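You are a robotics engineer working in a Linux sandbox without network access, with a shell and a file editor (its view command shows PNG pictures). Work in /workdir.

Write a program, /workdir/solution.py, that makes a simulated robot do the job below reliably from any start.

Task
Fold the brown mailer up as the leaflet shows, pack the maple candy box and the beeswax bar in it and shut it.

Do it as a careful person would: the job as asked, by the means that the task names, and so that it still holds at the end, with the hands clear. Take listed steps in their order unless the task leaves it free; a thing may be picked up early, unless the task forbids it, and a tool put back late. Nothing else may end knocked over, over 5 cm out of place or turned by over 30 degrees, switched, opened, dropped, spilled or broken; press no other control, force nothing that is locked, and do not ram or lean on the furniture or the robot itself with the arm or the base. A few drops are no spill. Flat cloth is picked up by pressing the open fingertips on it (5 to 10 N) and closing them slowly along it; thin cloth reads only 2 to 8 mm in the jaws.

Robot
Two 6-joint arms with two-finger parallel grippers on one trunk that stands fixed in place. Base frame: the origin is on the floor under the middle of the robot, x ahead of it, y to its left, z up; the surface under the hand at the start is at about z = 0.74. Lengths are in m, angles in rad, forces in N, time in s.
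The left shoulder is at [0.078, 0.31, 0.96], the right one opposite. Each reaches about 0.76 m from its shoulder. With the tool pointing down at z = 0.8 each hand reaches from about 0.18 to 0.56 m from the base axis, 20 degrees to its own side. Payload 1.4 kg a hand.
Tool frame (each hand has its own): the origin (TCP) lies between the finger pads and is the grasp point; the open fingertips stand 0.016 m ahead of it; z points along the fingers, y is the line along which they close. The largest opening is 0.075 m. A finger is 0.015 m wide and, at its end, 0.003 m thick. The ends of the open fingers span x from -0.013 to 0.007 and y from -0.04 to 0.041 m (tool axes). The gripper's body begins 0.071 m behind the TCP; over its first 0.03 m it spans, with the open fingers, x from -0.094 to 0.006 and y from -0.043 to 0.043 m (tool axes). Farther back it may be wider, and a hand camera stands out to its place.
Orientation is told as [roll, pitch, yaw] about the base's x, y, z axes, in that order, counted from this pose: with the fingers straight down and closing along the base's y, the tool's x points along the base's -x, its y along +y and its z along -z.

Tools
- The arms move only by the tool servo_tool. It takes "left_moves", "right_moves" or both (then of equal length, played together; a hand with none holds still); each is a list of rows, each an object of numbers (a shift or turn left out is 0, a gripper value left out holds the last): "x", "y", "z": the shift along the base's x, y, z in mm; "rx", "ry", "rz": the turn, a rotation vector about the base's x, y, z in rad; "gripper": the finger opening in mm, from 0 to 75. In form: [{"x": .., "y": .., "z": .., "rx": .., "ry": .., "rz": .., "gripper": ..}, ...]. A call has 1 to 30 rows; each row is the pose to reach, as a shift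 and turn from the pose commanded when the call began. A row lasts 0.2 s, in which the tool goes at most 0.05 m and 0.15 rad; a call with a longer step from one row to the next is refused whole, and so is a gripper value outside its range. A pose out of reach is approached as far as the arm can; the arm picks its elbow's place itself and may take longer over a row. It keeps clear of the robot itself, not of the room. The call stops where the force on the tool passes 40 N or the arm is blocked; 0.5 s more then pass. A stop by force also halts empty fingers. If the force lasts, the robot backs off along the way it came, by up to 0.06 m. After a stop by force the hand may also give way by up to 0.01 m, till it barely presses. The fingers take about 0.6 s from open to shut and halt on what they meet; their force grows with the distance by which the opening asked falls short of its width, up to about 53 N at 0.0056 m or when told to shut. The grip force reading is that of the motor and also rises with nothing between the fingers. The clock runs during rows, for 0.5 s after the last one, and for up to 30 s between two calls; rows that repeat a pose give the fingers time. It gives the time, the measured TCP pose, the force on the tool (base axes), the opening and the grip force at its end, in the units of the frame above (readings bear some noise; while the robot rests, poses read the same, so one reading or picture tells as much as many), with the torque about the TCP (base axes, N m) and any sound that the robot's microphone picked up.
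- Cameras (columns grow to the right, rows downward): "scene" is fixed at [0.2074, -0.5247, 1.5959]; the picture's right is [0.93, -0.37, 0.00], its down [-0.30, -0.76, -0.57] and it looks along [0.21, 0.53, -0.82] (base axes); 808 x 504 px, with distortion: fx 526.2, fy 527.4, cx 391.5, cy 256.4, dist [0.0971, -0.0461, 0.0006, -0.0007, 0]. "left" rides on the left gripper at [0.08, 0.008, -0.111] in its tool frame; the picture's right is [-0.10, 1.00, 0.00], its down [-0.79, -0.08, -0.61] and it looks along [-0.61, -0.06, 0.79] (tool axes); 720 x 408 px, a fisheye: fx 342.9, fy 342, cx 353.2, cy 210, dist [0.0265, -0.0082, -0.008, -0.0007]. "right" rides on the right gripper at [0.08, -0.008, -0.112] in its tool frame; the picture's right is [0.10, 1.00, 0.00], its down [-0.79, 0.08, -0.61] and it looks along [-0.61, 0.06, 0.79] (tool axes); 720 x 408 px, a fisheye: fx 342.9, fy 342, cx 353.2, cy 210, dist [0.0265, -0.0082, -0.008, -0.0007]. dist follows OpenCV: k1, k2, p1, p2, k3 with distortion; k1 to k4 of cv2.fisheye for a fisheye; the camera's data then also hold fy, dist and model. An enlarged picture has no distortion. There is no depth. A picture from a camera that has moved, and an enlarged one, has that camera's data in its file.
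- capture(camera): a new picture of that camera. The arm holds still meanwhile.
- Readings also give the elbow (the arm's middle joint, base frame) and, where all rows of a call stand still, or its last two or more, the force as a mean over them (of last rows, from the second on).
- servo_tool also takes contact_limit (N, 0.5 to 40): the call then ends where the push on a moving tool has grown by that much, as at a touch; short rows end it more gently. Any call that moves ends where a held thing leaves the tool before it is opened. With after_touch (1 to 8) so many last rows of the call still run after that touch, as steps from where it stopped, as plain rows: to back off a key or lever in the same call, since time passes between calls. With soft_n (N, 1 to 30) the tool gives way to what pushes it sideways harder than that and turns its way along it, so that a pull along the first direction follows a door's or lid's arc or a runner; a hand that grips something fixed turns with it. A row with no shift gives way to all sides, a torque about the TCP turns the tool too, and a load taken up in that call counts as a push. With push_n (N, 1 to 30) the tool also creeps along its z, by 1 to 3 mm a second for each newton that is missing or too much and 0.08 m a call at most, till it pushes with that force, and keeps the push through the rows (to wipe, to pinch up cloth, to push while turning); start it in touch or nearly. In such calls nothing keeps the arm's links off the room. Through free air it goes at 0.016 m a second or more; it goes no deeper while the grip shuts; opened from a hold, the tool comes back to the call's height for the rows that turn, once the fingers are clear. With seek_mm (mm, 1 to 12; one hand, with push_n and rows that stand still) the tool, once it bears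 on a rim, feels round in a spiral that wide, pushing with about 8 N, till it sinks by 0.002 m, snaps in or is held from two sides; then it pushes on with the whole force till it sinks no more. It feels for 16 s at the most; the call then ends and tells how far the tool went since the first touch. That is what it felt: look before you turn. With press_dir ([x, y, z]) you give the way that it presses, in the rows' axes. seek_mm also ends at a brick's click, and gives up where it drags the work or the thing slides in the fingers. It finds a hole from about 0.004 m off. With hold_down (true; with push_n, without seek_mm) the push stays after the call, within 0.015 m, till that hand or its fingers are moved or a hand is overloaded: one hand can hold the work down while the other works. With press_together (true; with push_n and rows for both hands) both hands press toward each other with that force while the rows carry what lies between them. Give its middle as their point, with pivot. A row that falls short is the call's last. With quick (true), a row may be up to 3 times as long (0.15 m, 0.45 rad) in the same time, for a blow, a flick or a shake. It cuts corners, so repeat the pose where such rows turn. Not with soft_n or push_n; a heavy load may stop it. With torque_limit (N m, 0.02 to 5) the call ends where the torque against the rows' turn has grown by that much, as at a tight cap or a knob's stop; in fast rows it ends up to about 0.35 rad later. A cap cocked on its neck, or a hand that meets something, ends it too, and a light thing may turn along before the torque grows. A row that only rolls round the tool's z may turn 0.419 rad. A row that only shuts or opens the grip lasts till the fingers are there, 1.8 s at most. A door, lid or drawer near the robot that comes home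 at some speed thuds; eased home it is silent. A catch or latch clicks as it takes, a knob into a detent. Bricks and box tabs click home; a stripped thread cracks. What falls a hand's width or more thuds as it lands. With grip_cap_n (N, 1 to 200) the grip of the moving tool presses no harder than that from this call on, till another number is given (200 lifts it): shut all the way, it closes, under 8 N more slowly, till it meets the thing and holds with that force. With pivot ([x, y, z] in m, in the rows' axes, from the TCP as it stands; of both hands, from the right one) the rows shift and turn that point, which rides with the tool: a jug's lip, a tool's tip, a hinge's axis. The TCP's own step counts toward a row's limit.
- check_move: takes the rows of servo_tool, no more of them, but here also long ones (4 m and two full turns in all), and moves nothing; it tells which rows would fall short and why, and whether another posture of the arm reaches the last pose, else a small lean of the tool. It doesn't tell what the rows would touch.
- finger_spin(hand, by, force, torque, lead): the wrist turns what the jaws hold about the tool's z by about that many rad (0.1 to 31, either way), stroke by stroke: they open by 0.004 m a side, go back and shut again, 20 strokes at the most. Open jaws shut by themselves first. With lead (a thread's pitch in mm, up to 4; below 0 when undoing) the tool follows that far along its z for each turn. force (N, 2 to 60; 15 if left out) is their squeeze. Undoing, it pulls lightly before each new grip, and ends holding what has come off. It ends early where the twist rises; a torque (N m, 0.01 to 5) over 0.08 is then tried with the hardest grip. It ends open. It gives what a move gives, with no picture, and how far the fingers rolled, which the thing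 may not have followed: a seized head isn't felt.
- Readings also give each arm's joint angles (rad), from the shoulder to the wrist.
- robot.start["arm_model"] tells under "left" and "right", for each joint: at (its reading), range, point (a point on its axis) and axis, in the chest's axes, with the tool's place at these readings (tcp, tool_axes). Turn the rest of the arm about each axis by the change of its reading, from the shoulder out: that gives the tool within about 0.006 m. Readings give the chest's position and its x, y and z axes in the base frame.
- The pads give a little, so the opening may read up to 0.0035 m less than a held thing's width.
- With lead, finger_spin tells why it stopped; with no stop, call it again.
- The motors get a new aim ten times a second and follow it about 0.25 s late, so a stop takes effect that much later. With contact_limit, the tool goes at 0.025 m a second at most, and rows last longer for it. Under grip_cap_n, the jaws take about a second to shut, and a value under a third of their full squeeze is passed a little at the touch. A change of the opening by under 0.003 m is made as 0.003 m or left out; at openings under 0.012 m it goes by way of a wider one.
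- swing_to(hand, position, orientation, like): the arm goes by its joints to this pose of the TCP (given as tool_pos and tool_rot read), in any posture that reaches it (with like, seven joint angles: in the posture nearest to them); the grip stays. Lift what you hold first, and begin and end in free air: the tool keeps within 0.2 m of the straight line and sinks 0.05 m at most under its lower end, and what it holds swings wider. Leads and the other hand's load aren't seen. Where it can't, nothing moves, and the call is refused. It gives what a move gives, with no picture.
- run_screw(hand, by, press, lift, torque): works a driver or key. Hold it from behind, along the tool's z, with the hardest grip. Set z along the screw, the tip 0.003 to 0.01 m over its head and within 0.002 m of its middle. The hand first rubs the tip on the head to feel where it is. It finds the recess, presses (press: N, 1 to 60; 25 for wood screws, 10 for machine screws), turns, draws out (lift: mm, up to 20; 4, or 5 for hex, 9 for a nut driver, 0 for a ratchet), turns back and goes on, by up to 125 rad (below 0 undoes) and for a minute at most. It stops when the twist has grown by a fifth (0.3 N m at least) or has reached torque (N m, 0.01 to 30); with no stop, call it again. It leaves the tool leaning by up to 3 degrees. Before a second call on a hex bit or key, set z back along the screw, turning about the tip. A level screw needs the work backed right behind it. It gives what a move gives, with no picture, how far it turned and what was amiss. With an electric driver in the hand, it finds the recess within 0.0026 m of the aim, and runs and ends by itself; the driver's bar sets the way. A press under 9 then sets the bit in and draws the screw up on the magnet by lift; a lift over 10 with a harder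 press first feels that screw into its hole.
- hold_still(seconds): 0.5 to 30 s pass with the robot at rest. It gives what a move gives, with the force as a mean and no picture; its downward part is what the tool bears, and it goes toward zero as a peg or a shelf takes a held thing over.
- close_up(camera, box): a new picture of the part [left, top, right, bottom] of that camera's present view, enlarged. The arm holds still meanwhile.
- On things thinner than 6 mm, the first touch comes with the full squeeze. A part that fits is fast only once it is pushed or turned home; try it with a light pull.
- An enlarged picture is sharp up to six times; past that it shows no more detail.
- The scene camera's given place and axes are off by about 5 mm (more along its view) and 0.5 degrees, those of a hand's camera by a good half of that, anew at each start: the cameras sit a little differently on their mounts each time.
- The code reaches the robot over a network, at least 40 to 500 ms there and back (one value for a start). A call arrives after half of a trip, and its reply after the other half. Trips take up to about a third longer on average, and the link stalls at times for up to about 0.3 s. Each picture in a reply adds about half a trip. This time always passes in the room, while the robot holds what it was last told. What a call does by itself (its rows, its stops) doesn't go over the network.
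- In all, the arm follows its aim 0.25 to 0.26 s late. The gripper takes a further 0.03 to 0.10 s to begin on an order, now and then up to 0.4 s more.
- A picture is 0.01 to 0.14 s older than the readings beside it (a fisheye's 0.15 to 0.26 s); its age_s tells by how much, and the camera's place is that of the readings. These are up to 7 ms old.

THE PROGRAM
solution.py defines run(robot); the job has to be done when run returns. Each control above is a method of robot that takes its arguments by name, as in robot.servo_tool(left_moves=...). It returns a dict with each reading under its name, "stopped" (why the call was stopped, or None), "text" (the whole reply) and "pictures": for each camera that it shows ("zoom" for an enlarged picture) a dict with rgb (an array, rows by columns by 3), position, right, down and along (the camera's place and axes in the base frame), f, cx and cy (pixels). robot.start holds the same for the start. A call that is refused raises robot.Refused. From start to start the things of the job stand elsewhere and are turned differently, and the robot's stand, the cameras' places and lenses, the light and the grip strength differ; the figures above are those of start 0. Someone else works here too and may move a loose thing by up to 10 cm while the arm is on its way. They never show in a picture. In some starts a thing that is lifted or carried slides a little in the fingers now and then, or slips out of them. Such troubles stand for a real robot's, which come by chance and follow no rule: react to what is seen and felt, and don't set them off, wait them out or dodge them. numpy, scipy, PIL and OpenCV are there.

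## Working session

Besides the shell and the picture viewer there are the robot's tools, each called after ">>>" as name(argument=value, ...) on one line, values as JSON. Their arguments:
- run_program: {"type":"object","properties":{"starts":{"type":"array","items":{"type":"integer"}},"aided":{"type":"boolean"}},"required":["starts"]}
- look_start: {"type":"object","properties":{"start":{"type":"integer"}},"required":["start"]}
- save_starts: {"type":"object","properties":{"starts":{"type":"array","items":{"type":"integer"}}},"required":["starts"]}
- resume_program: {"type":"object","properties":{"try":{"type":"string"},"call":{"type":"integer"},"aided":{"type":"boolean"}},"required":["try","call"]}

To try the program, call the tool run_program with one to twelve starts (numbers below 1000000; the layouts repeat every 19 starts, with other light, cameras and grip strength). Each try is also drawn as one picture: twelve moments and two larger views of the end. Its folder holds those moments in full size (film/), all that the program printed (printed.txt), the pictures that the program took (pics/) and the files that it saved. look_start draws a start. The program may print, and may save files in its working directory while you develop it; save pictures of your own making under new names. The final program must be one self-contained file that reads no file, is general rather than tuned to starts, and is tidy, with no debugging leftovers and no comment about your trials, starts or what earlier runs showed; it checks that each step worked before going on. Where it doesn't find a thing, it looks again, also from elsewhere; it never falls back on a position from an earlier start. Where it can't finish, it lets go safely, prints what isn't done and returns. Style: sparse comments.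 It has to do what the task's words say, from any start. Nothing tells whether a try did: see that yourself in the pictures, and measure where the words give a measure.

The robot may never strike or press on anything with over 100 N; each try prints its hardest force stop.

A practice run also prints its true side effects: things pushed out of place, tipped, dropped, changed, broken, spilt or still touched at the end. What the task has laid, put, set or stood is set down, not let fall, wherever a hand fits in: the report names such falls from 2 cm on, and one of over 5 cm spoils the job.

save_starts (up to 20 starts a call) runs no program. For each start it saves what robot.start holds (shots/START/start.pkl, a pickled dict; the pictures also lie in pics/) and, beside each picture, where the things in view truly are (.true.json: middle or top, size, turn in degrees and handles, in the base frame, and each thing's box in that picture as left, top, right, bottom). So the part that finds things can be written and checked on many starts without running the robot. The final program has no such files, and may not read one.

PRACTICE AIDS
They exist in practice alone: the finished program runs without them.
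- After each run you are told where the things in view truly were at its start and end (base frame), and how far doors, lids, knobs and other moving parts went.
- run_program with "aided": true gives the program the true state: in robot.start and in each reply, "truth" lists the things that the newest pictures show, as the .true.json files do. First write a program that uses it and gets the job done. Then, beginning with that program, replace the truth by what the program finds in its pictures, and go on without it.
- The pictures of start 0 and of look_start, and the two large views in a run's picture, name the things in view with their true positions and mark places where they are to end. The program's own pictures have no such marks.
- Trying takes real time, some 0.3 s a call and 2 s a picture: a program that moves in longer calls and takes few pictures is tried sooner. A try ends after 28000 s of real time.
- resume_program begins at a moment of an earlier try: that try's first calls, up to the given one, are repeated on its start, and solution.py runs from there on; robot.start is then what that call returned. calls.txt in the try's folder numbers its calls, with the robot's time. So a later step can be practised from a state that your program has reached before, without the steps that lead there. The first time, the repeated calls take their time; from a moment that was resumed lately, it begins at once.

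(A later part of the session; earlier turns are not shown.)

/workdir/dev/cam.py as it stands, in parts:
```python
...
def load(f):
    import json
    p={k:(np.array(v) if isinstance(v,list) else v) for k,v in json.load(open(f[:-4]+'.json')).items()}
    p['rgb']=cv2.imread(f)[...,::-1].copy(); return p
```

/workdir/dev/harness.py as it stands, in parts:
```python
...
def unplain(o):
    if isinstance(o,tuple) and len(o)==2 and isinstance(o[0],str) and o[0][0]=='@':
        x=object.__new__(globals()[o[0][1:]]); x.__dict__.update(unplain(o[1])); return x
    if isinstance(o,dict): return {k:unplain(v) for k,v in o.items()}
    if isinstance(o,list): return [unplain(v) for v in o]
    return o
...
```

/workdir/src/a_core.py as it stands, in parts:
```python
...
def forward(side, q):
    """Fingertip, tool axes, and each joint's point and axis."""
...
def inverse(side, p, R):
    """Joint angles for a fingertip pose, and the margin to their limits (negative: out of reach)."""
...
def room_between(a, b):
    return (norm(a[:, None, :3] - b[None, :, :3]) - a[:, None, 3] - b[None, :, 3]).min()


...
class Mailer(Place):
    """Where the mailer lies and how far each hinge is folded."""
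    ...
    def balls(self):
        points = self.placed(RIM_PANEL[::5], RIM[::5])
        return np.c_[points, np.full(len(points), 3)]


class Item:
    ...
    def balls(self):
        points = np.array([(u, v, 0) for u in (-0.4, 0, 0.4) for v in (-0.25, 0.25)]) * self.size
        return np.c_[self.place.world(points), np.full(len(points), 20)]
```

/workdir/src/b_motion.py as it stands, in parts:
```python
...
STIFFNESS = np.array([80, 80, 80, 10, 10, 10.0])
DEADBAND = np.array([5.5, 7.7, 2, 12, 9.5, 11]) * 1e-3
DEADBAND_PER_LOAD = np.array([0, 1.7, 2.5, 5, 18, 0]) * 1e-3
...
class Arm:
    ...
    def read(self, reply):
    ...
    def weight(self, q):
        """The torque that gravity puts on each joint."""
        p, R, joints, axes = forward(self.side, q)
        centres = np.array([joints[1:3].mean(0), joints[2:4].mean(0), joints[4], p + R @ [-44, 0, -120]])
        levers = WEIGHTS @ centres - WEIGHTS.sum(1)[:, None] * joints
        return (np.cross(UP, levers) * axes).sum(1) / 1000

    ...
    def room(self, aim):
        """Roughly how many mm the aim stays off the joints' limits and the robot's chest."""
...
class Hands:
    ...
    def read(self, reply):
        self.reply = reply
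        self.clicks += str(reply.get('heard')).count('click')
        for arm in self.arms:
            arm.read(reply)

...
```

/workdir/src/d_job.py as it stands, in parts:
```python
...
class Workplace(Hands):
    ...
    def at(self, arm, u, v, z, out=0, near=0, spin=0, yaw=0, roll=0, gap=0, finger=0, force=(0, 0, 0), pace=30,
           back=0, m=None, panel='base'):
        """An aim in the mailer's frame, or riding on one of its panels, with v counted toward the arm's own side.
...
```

>>> resume_program(try="108_start103", call=374, aided=true)

```text
start 103: the program ran to its end; ended at 925 s after 3 calls; force stops 0; side effects: gift box lid is still touched; gift box flap is still touched; gift box left dust is still touched; gift box left roll is still touched; picture: runs/116_start103/film.png
truly, at the start (base frame, m): brown mailer middle [0.282, -0.075, 0.741], turned -76.0 degrees; maple candy box middle [0.562, 0.224, 0.749], turned 131.0 degrees; brown mailer inside top [0.286, -0.075, 0.743], turned -76.0 degrees; beeswax bar middle [0.49, -0.401, 0.748], turned -177.0 degrees; brown mailer right inner wall middle [0.327, -0.259, 0.741], turned to 0.0 degrees (shut 90.0, open 0.0); brown mailer right wall top middle [0.319, -0.226, 0.741], turned to 0.0 degrees (shut 90.0, open 0.0); brown mailer right front ear middle [0.226, -0.201, 0.741], turned to -0.0 degrees (shut 90.0, open 0.0); brown mailer right outer wall middle [0.31, -0.192, 0.741], turned to -0.0 degrees (shut 90.0, open 0.0); brown mailer left inner wall middle [0.237, 0.108, 0.741], turned to 0.0 degrees (shut 90.0, open 0.0)
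truly, at the end (base frame, m): brown mailer middle [0.389, 0.002, 0.741], turned -91.0 degrees; maple candy box middle [0.396, 0.031, 0.752], turned 179.0 degrees; beeswax bar middle [0.396, -0.032, 0.751], turned 180.0 degrees; brown mailer tuck flap middle [0.382, 0.002, 0.869], turned to 133.7 degrees (shut 90.0, open 0.0); brown mailer left wall top middle [0.391, 0.087, 0.804], turned to 94.9 degrees (shut 90.0, open 0.0); brown mailer lid middle [0.416, 0.001, 0.85], turned to 28.2 degrees (shut 90.0, open 0.0); brown mailer left lid wing middle [0.397, 0.078, 0.839], turned to 92.5 degrees (shut 90.0, open 0.0); brown mailer left front ear middle [0.36, 0.088, 0.772], turned to 89.5 degrees (shut 90.0, open 0.0); brown mailer left outer wall middle [0.391, 0.09, 0.773], turned to 89.7 degrees (shut 90.0, open 0.0); brown mailer left inner wall middle [0.391, 0.084, 0.773], turned to 85.4 degrees (shut 90.0, open 0.0); brown mailer right lid wing middle [0.394, -0.075, 0.839], turned to 91.2 degrees (shut 90.0, open 0.0); brown mailer right wall top middle [0.387, -0.083, 0.804], turned to 93.8 degrees (shut 90.0, open 0.0); brown mailer front wall middle [0.335, 0.003, 0.773], turned to 89.5 degrees (shut 90.0, open 0.0); brown mailer back wall middle [0.442, 0.001, 0.773], turned to 91.2 degrees (shut 90.0, open 0.0); brown mailer right inner wall middle [0.388, -0.08, 0.773], turned to 85.6 degrees (shut 90.0, open 0.0); brown mailer right outer wall middle [0.387, -0.087, 0.773], turned to 89.6 degrees (shut 90.0, open 0.0)
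truly, parts that move: brown mailer right inner wall turns from 90 (shut) to 0 (open) degrees: 0 at the start, 0 to 85.6 on the way, 85.6 at the end; brown mailer right wall top turns from 90 (shut) to 0 (open) degrees: 0 at the start, 0 to 93.8 on the way, 93.8 at the end; brown mailer right front ear turns from 90 (shut) to 0 (open) degrees: -0 at the start, -0 to -0 on the way, -0 at the end; brown mailer right outer wall turns from 90 (shut) to 0 (open) degrees: -0 at the start, -0 to 89.6 on the way, 89.6 at the end; brown mailer left inner wall turns from 90 (shut) to 0 (open) degrees: 0 at the start, 0 to 85.4 on the way, 85.4 at the end; brown mailer tuck flap turns from 90 (shut) to 0 (open) degrees: 129.1 at the start, 129.1 to 134.5 on the way, 133.7 at the end; brown mailer left wall top turns from 90 (shut) to 0 (open) degrees: 94.9 at the start, 94.9 to 94.9 on the way, 94.9 at the end; brown mailer lid turns from 90 (shut) to 0 (open) degrees: 28.2 at the start, 28.2 to 28.2 on the way, 28.2 at the end
367   925s MARK       l [-28.6  79.9  66.3] e[0. 0. 0.] F[-0.8  0.4 18.9] g20 | 389,2,0,-1d,t0 front=90 back=91 lid=28 tuck=134 Lfe=90 Lo=90 Lt=95 Li=85 Lw=92 Ro=90 Rt=94 Ri=86 Rw=91
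367   925s MARK       r [  1.1  -5.3 108.7] e[ 0. -0.  0.] F[ 2.1 -0.6  4.3] g44 | 389,2,0,-1d,t0 front=90 back=91 lid=28 tuck=134 Lfe=90 Lo=90 Lt=95 Li=85 Lw=92 Ro=90 Rt=94 Ri=86 Rw=91
time: 924.8
left_tool_pos: [0.3653, 0.098, 0.8106]
left_tool_rot: [-0.152, -1.082, -1.457]
left_wrist_force: [-0.8, 0.4, 18.9]
left_ft_torque: [-0.17, 0.0, -0.02]
left_finger_gap: 0.0198
left_gripper_ None
```

```bash
cd /workdir && for d in runs/10[1-3]_* runs/10[56]_*; do sed -n '/= wings/,$p' $d/printed.txt | grep -E " hold |Trouble|^ +!!" | grep -v heard | sed -E 's/^.*hold +//; s/ g20.*//; s/ +/ /g' | awk -v d=${d:5} 'BEGIN{printf "%s: ",d} {sub(/\[[^]]*\] /,""); printf "%s; ",$0} END{print ""}'; done; sed -n '/= tuck/,$p' runs/102_start61/printed.txt | cut -c1-200 | head -8
```

```text
101_start40: r e[ 0.3 -4.4 1.2] F[ 0.5 -0.3 16.6]; l e[ 2.8 -1.7 1.7] F[ 0.3 1.2 18. ]; l e[1.9 0.6 0.2] F[-1.7 5.5 20.1]; l e[-1.7 -0.6 -0.5] F[-2. 5.1 24. ]; l e[ 1.7 -1.8 1.7] F[ 1.1 -0.9 16.9]; 
101_start42: r e[ 1.8 -0.2 0.1] F[ 0. 0.1 17.6]; l e[ 0.4 0.3 -1.6] F[-0.2 0.2 17.5]; l e[-0.6 0.1 -2.4] F[ 0.7 0.5 20.9]; l e[-0.1 -0.7 -0.1] F[-0.5 0.9 17.1]; 
101_start48: r e[ 4. -1. 1.1] F[ 0. -1.3 17.1]; r e[ 1.2 -3.8 0.2] F[-0.9 0.8 16.5]; l e[1.2 0.8 0.4] F[ 0.1 1. 18.6]; l e[3. 0.3 0.3] F[ 1. 2.5 18.6]; l e[ 1.3 1.3 -0.5] F[-0.2 2.3 21.6]; l e[2.3 0.6 0.2] F[-0.9 1.9 20. ]; 
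101_start49: r e[ 1.7 -1.7 1.8] F[ 0.2 -0. 18.6]; l e[-1.4 -2.1 -0.2] F[-1.5 0.7 19.1]; l e[ 0.2 -0.9 -2. ] F[-1.2 0.7 20.3]; l e[ 1.5 -0.3 -1.2] F[ 1.1 1.6 17.1]; 
101_start50: r e[ 2.5 -1.4 1.3] F[-0.9 -0. 17.7]; l e[-0.9 -1.3 1.9] F[-2.4 3.8 20.4]; l e[1.7 0.2 0.4] F[-0.2 3.2 19.7]; l e[-2.1 -0.5 0.1] F[-2. 3.2 24. ]; l e[ 0.4 -0.8 1.7] F[-0.4 1.6 19.3]; 
101_start51: r e[ 0.9 -2.4 1.5] F[-0.7 -0.1 16.8]; r e[ 3.2 -2. 0.9] F[ 0.4 -1.1 17.6]; r e[ 1. -1.6 1.3] F[-0.3 -1.1 17.2]; r e[ 2.4 -1.7 1.1] F[-0.5 -1.7 17.8]; l e[ 0.6 -1.8 1.2] F[-0.9 -0.7 16.1]; l e[-1.7 -5.7 -0.6] F[-0.4 -1.5 19.5]; l e[-1.3 -0.8 0.7] F[-1. 3.2 21.2]; 
101_start52: r e[ 0.7 -4. -0.3] F[ 0.8 -0.3 16.1]; l e[ 1.1 -1.8 0.8] F[-0.2 -0.5 18.6]; l e[ 0.4 -0.8 0.7] F[-0.1 1.4 18.8]; l e[ 1.6 0.7 -1. ] F[-0.4 0.9 22.6]; l e[ 0.8 -1.6 0.6] F[-1.6 -0.4 18.3]; r e[ 1.6 0. -0.6] F[-0.9 -1.1 16.4]; l e[-0.6 -0.9 0.8] F[-0.5 2. 20.3]; 
101_start53: r e[3. 0. 0.1] F[-0.1 -0.4 18.1]; l e[ 0.5 0.5 -0.9] F[ 0.7 1.3 17.3]; l e[-0.1 -0.4 0.6] F[-0.9 0.7 18.2]; l e[-1.2 -0.6 0.1] F[-1. 0.9 21.2] g19 | 389,-1,0,2d,t0 ; l e[ 0.2 0.6 -0.6] F[-0.1 1.5 17.2] g19 | 390,-1,0,2d,t0 ; 
101_start54: r e[ 1.8 -0.4 0.9] F[-0.1 -0.8 18.2]; r e[ 0.2 -0.5 0.6] F[-0.3 -1.4 17.8]; l e[-32.1 33.4 -56.1] F[-0.4 -0.4 0.8]; l e[ 1.7 1.1 -0.1] F[-0.6 1.3 18.2]; l e[-0.9 -0.7 0.9] F[-2.4 3.6 23.9]; l e[ 1.9 0.3 -0.2] F[-0.3 2.4 18.9]; 
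101_start55: r e[ 1.5 1.4 -1. ] F[ 0.1 2. 18.1] g19 | 379,0,0,-2d,t0 ; l e[ 1.5 -1.9 1. ] F[-0.8 0.1 19.2]; l e[-0.6 -0.4 0.7] F[-0.4 2.7 19. ]; l e[-0.5 1.4 -1.7] F[ 0.5 0.4 19.5]; l e[-0.6 -3.8 0.8] F[ 0.1 0.1 16.7]; 
102_start51: r e[-0.1 -1.6 1.3] F[-0.5 -0.7 17.1]; l e[ 3.5 -0.4 0.8] F[-0. -0.5 18.9]; l e[ 1.3 -2.7 -0.8] F[-0.6 -0.9 21.7]; l e[ 0.7 -3.6 0.4] F[-0.2 -1.3 16.8]; 
102_start52: r e[ 0.5 -5. -0.7] F[ 0.5 0.1 16.9]; l e[-2.6 -6.1 0.1] F[ 0. -0.5 16.7]; l e[-2.2 -4.3 -0.5] F[-0.6 -0.6 20.8]; l e[-0.8 -0.5 0.9] F[-1.6 2. 20.7]; 
102_start54: r e[-0.3 -2.7 0.3] F[-0.7 -0.2 17.6]; l e[ 0.7 -1.3 1.3] F[-0.3 0.2 18.2]; l e[-2.3 -5. -0.7] F[-0.3 -0.2 18.4]; l e[-0.9 -0.7 1. ] F[-1.2 2.3 19.4]; 
102_start55: r e[ 3.2 -1. 0.6] F[-1. -1. 17.6]; l e[ 0.4 -3. 0.7] F[-0.9 -1.7 17.7]; l e[-2. -3.6 -0.4] F[-0.1 -1.4 20. ]; l e[ 0.9 -0.9 0.8] F[-0.7 3.5 20.3] g19 | 382,1,0,-3d,t0 ; 
102_start56: r e[ 1.7 -0.6 0.2] F[-0.7 -1. 17.5]; l e[ 2.9 0.7 -0.2] F[ 0.6 0.7 17.4]; l e[-0.7 -1.9 -0.4] F[-0.4 -1. 16.9]; l e[ 1.4 -0.2 -1.6] F[ 0.1 -1.1 20.9]; l e[ 1.5 -0.7 -0.4] F[-0.8 -1.5 17.2]; 
102_start57: r e[1.6 0. 0.5] F[-0. -0.7 17.3]; l e[ 2.5 -1.6 1.2] F[-0.4 -1.2 17.1]; l e[ 1.2 -2.3 0.7] F[-0.4 -0.2 21.9]; l e[1.8 0.7 0.4] F[ 0.1 1.5 18.5]; 
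102_start58: r e[ 3.1 -0.3 0.6] F[ 0.1 0.5 17.7]; l e[-3.8 -4.6 -0.9] F[-0.4 0.5 17.5]; l e[-3. -3.2 -2.3] F[ 0.3 -0.7 20.5]; l e[-0.8 -1.2 -1.1] F[-0.8 -0.9 17.3]; 
102_start59: r e[ 1.5 -1.9 0.5] F[-0.6 -0.6 17.2]; l e[ 1.9 -0.8 1.5] F[ 0.6 -0.1 17.6]; l e[ 0. -1.5 0.4] F[-0.2 -1. 21. ]; l e[ 1.8 1. -0.1] F[ 0.5 2.8 18.7]; 
102_start60: r e[ 0.8 -2.6 -0.1] F[-0.3 -1.1 17.9]; l e[ 1.7 -1.8 -0.3] F[-0.7 -0.8 17.9]; l e[ 1.3 -2.5 -1.2] F[-1.2 -0.7 20.5]; l e[ 1.2 1.4 -1.5] F[ 0.1 -0.1 17.5]; 
102_start61: r e[ 2.8 -1.1 -0.5] F[ 0.6 -1.8 16.3]; l e[ 1.1 -0.1 -0.3] F[ 0.8 0.6 17.1]; l e[-3.1 -0.7 -1.7] F[ 0.1 -0.4 19.9] g21 | 397,12,0,1d,t0 ; l e[-31.3 34.1 -52.2] F[-0.2 0.4 0.6]; l e[-0.7 0.4 -1.6] F[ 0.9 0.7 17. ]; 
103_start61: 
105_start62: 
105_start63: 
105_start66: 
105_start69: 
105_start80: 
106_start61: 
372  1031s = tuck     | 397,12,1,1d,t0 back=91? lid=-13? tuck=77?
374  1040s hold       l [-59.3 116.6  17.8] e[-31.3  34.1 -52.2] F[-0.2  0.4  0.6] g20 | 397,12,0,1d,t0 Lt=94
   TROUBLE the holding hand slid off
   saw shut 21 0 [-0.5  0.8 -0.1] 
   RETRY shut_lid 1
387  1066s hold       l [-28.7  82.9  68.4] e[-0.7  0.4 -1.6] F[ 0.9  0.7 17. ] g20 | 397,12,0,1d,t0 
390  1074s 12 110 0.0 r [ 27.9  -3.7 147.5] e[ 5.7 -3.7  5.7] F[-2.6  0.9  1.1] g45 | 397,12,0,1d,t0 lid=3 tuck=113
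391  1076s 25 112 -0.5 r [  8.7  -4.1 129.9] e[ 1.  -4.1  5.2] F[-2.4  1.8  1.6] g54 | 397,12,0,1d,t0 lid=18 tuck=112
```

```bash
cd /workdir && ls runs/115_start103/pics; python3 - <<'E'
from PIL import Image
import glob
fs=sorted(glob.glob('/workdir/runs/115_start103/pics/*left.png'))
Image.open(fs[-1]).crop((160,80,560,380)).resize((1200,900),Image.LANCZOS).save('/tmp/m0.png')
E
```

```text
425_scene.json
425_scene.png
426_left.json
426_left.png
427_right.json
427_right.png
```

View /tmp/m0.png

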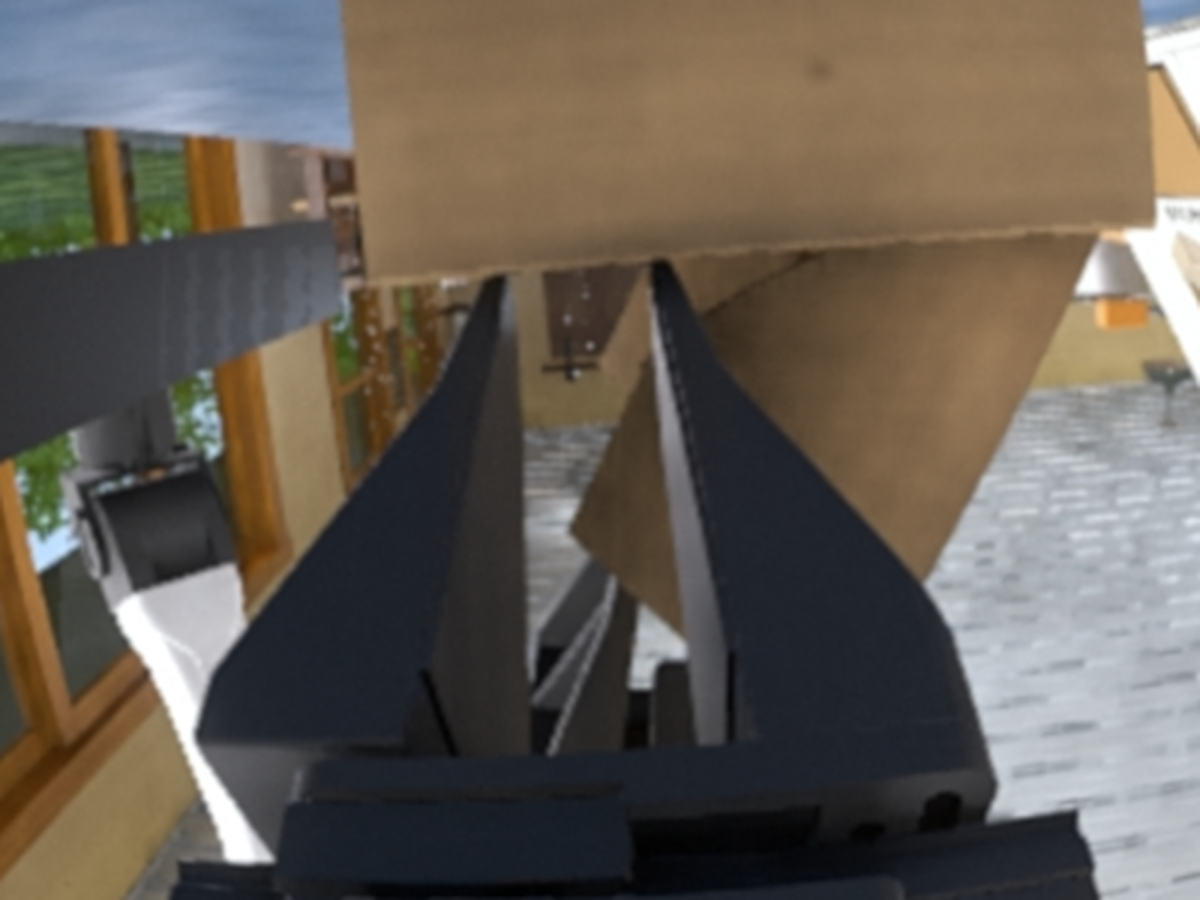

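```bash
cd /workdir && cat > /tmp/q.py <<'E'
import glob,pickle,zlib
exec(''.join(open(f).read() for f in sorted(glob.glob('/workdir/src/*.py')))+open('/workdir/dev/harness.py').read())
M,_=pickle.load(open('/workdir/runs/113_start103/log.pkl','rb')); d,T=pickle.loads(zlib.decompress(M['cal'][1]))
j=object.__new__(Job); j.__dict__.update(unplain(d)); j.left,j.right=j.arms
j.m=Mailer(dict(x=382,y=0,yaw=0))
arm=j.left
def comp(a):
    q=inverse(1,a.p,a.R)[0]; p,_,J,A=forward(1,q); Jv=np.cross(A,p-J).T
    C=Jv@np.diag(1/STIFFNESS)@Jv.T/1000
    db=(DEADBAND+DEADBAND_PER_LOAD*np.abs(arm.weight(q)))
    return q.round(2).tolist(), 'C_z',C[:,2].round(2).tolist(),'db_v',(Jv[1]*db).round(1).tolist()
other=[j.at(j.right,u,0,z,out=o,spin=90,gap=70) for u,z,o in ((50,160,54),(0,120,22),(-40,66,22))]
for kw in [dict(out=62,spin=90,gap=20)]+[dict(out=o,yaw=y,near=n) for o in (62,70) for y,n in ((0,0),(10,0),(20,0),(-10,0))]:
    a=j.at(arm,-28,82,68,**kw); print(kw,round(arm.room(a)),[round(room_between(arm.balls(a),j.right.balls(b))) for b in other],*comp(a))
E
python3 /tmp/q.py
```

```text
{'out': 62, 'spin': 90, 'gap': 20} 98 [100, 56, 43] [-0.26, 0.4, 2.35, -0.06, 2.59, 1.06] C_z [1.78, -2.09, 3.82] db_v [1.6, 0.8, 1.1, 0.7, -1.7, -0.0]
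{'out': 62, 'yaw': 0, 'near': 0} 70 [125, 94, 72] [-0.17, 0.64, 2.14, 0.06, 2.63, -0.35] C_z [0.35, -1.37, 4.11] db_v [1.6, 0.6, 0.6, 0.4, -1.1, 0.2]
{'out': 62, 'yaw': 10, 'near': 0} 50 [126, 93, 73] [-0.17, 0.57, 2.35, -0.34, 2.55, -0.65] C_z [0.68, -1.32, 3.91] db_v [1.6, 0.5, 0.6, 0.4, -0.9, 0.2]
{'out': 62, 'yaw': 20, 'near': 0} 33 [127, 92, 71] [-0.18, 0.54, 2.53, -0.68, 2.44, -0.9] C_z [1.24, -1.39, 3.97] db_v [1.6, 0.5, 0.6, 0.4, -1.0, 0.2]
{'out': 62, 'yaw': -10, 'near': 0} 88 [114, 91, 68] [-0.18, 0.75, 1.89, 0.49, 2.65, -0.02] C_z [0.17, -1.51, 4.32] db_v [1.6, 0.6, 0.7, 0.3, -1.4, 0.2]
{'out': 70, 'yaw': 0, 'near': 0} 64 [126, 94, 76] [-0.14, 0.71, 2.16, -0.09, 2.77, -0.38] C_z [0.08, -0.92, 4.22] db_v [1.6, 0.5, 0.4, 0.3, -0.7, 0.2]
{'out': 70, 'yaw': 10, 'near': 0} 49 [127, 93, 77] [-0.13, 0.67, 2.39, -0.62, 2.68, -0.75] C_z [0.24, -0.84, 3.7] db_v [1.6, 0.4, 0.4, 0.3, -0.6, 0.2]
{'out': 70, 'yaw': 20, 'near': 0} 30 [127, 93, 77] [-0.15, 0.68, 2.56, -1.02, 2.54, -1.01] C_z [0.77, -0.93, 3.68] db_v [1.6, 0.5, 0.3, 0.3, -0.7, 0.2]
{'out': 70, 'yaw': -10, 'near': 0} 60 [124, 94, 76] [-0.15, 0.83, 1.86, 0.51, 2.79, 0.06] C_z [0.3, -1.23, 4.64] db_v [1.6, 0.6, 0.5, 0.3, -1.1, 0.2]
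```

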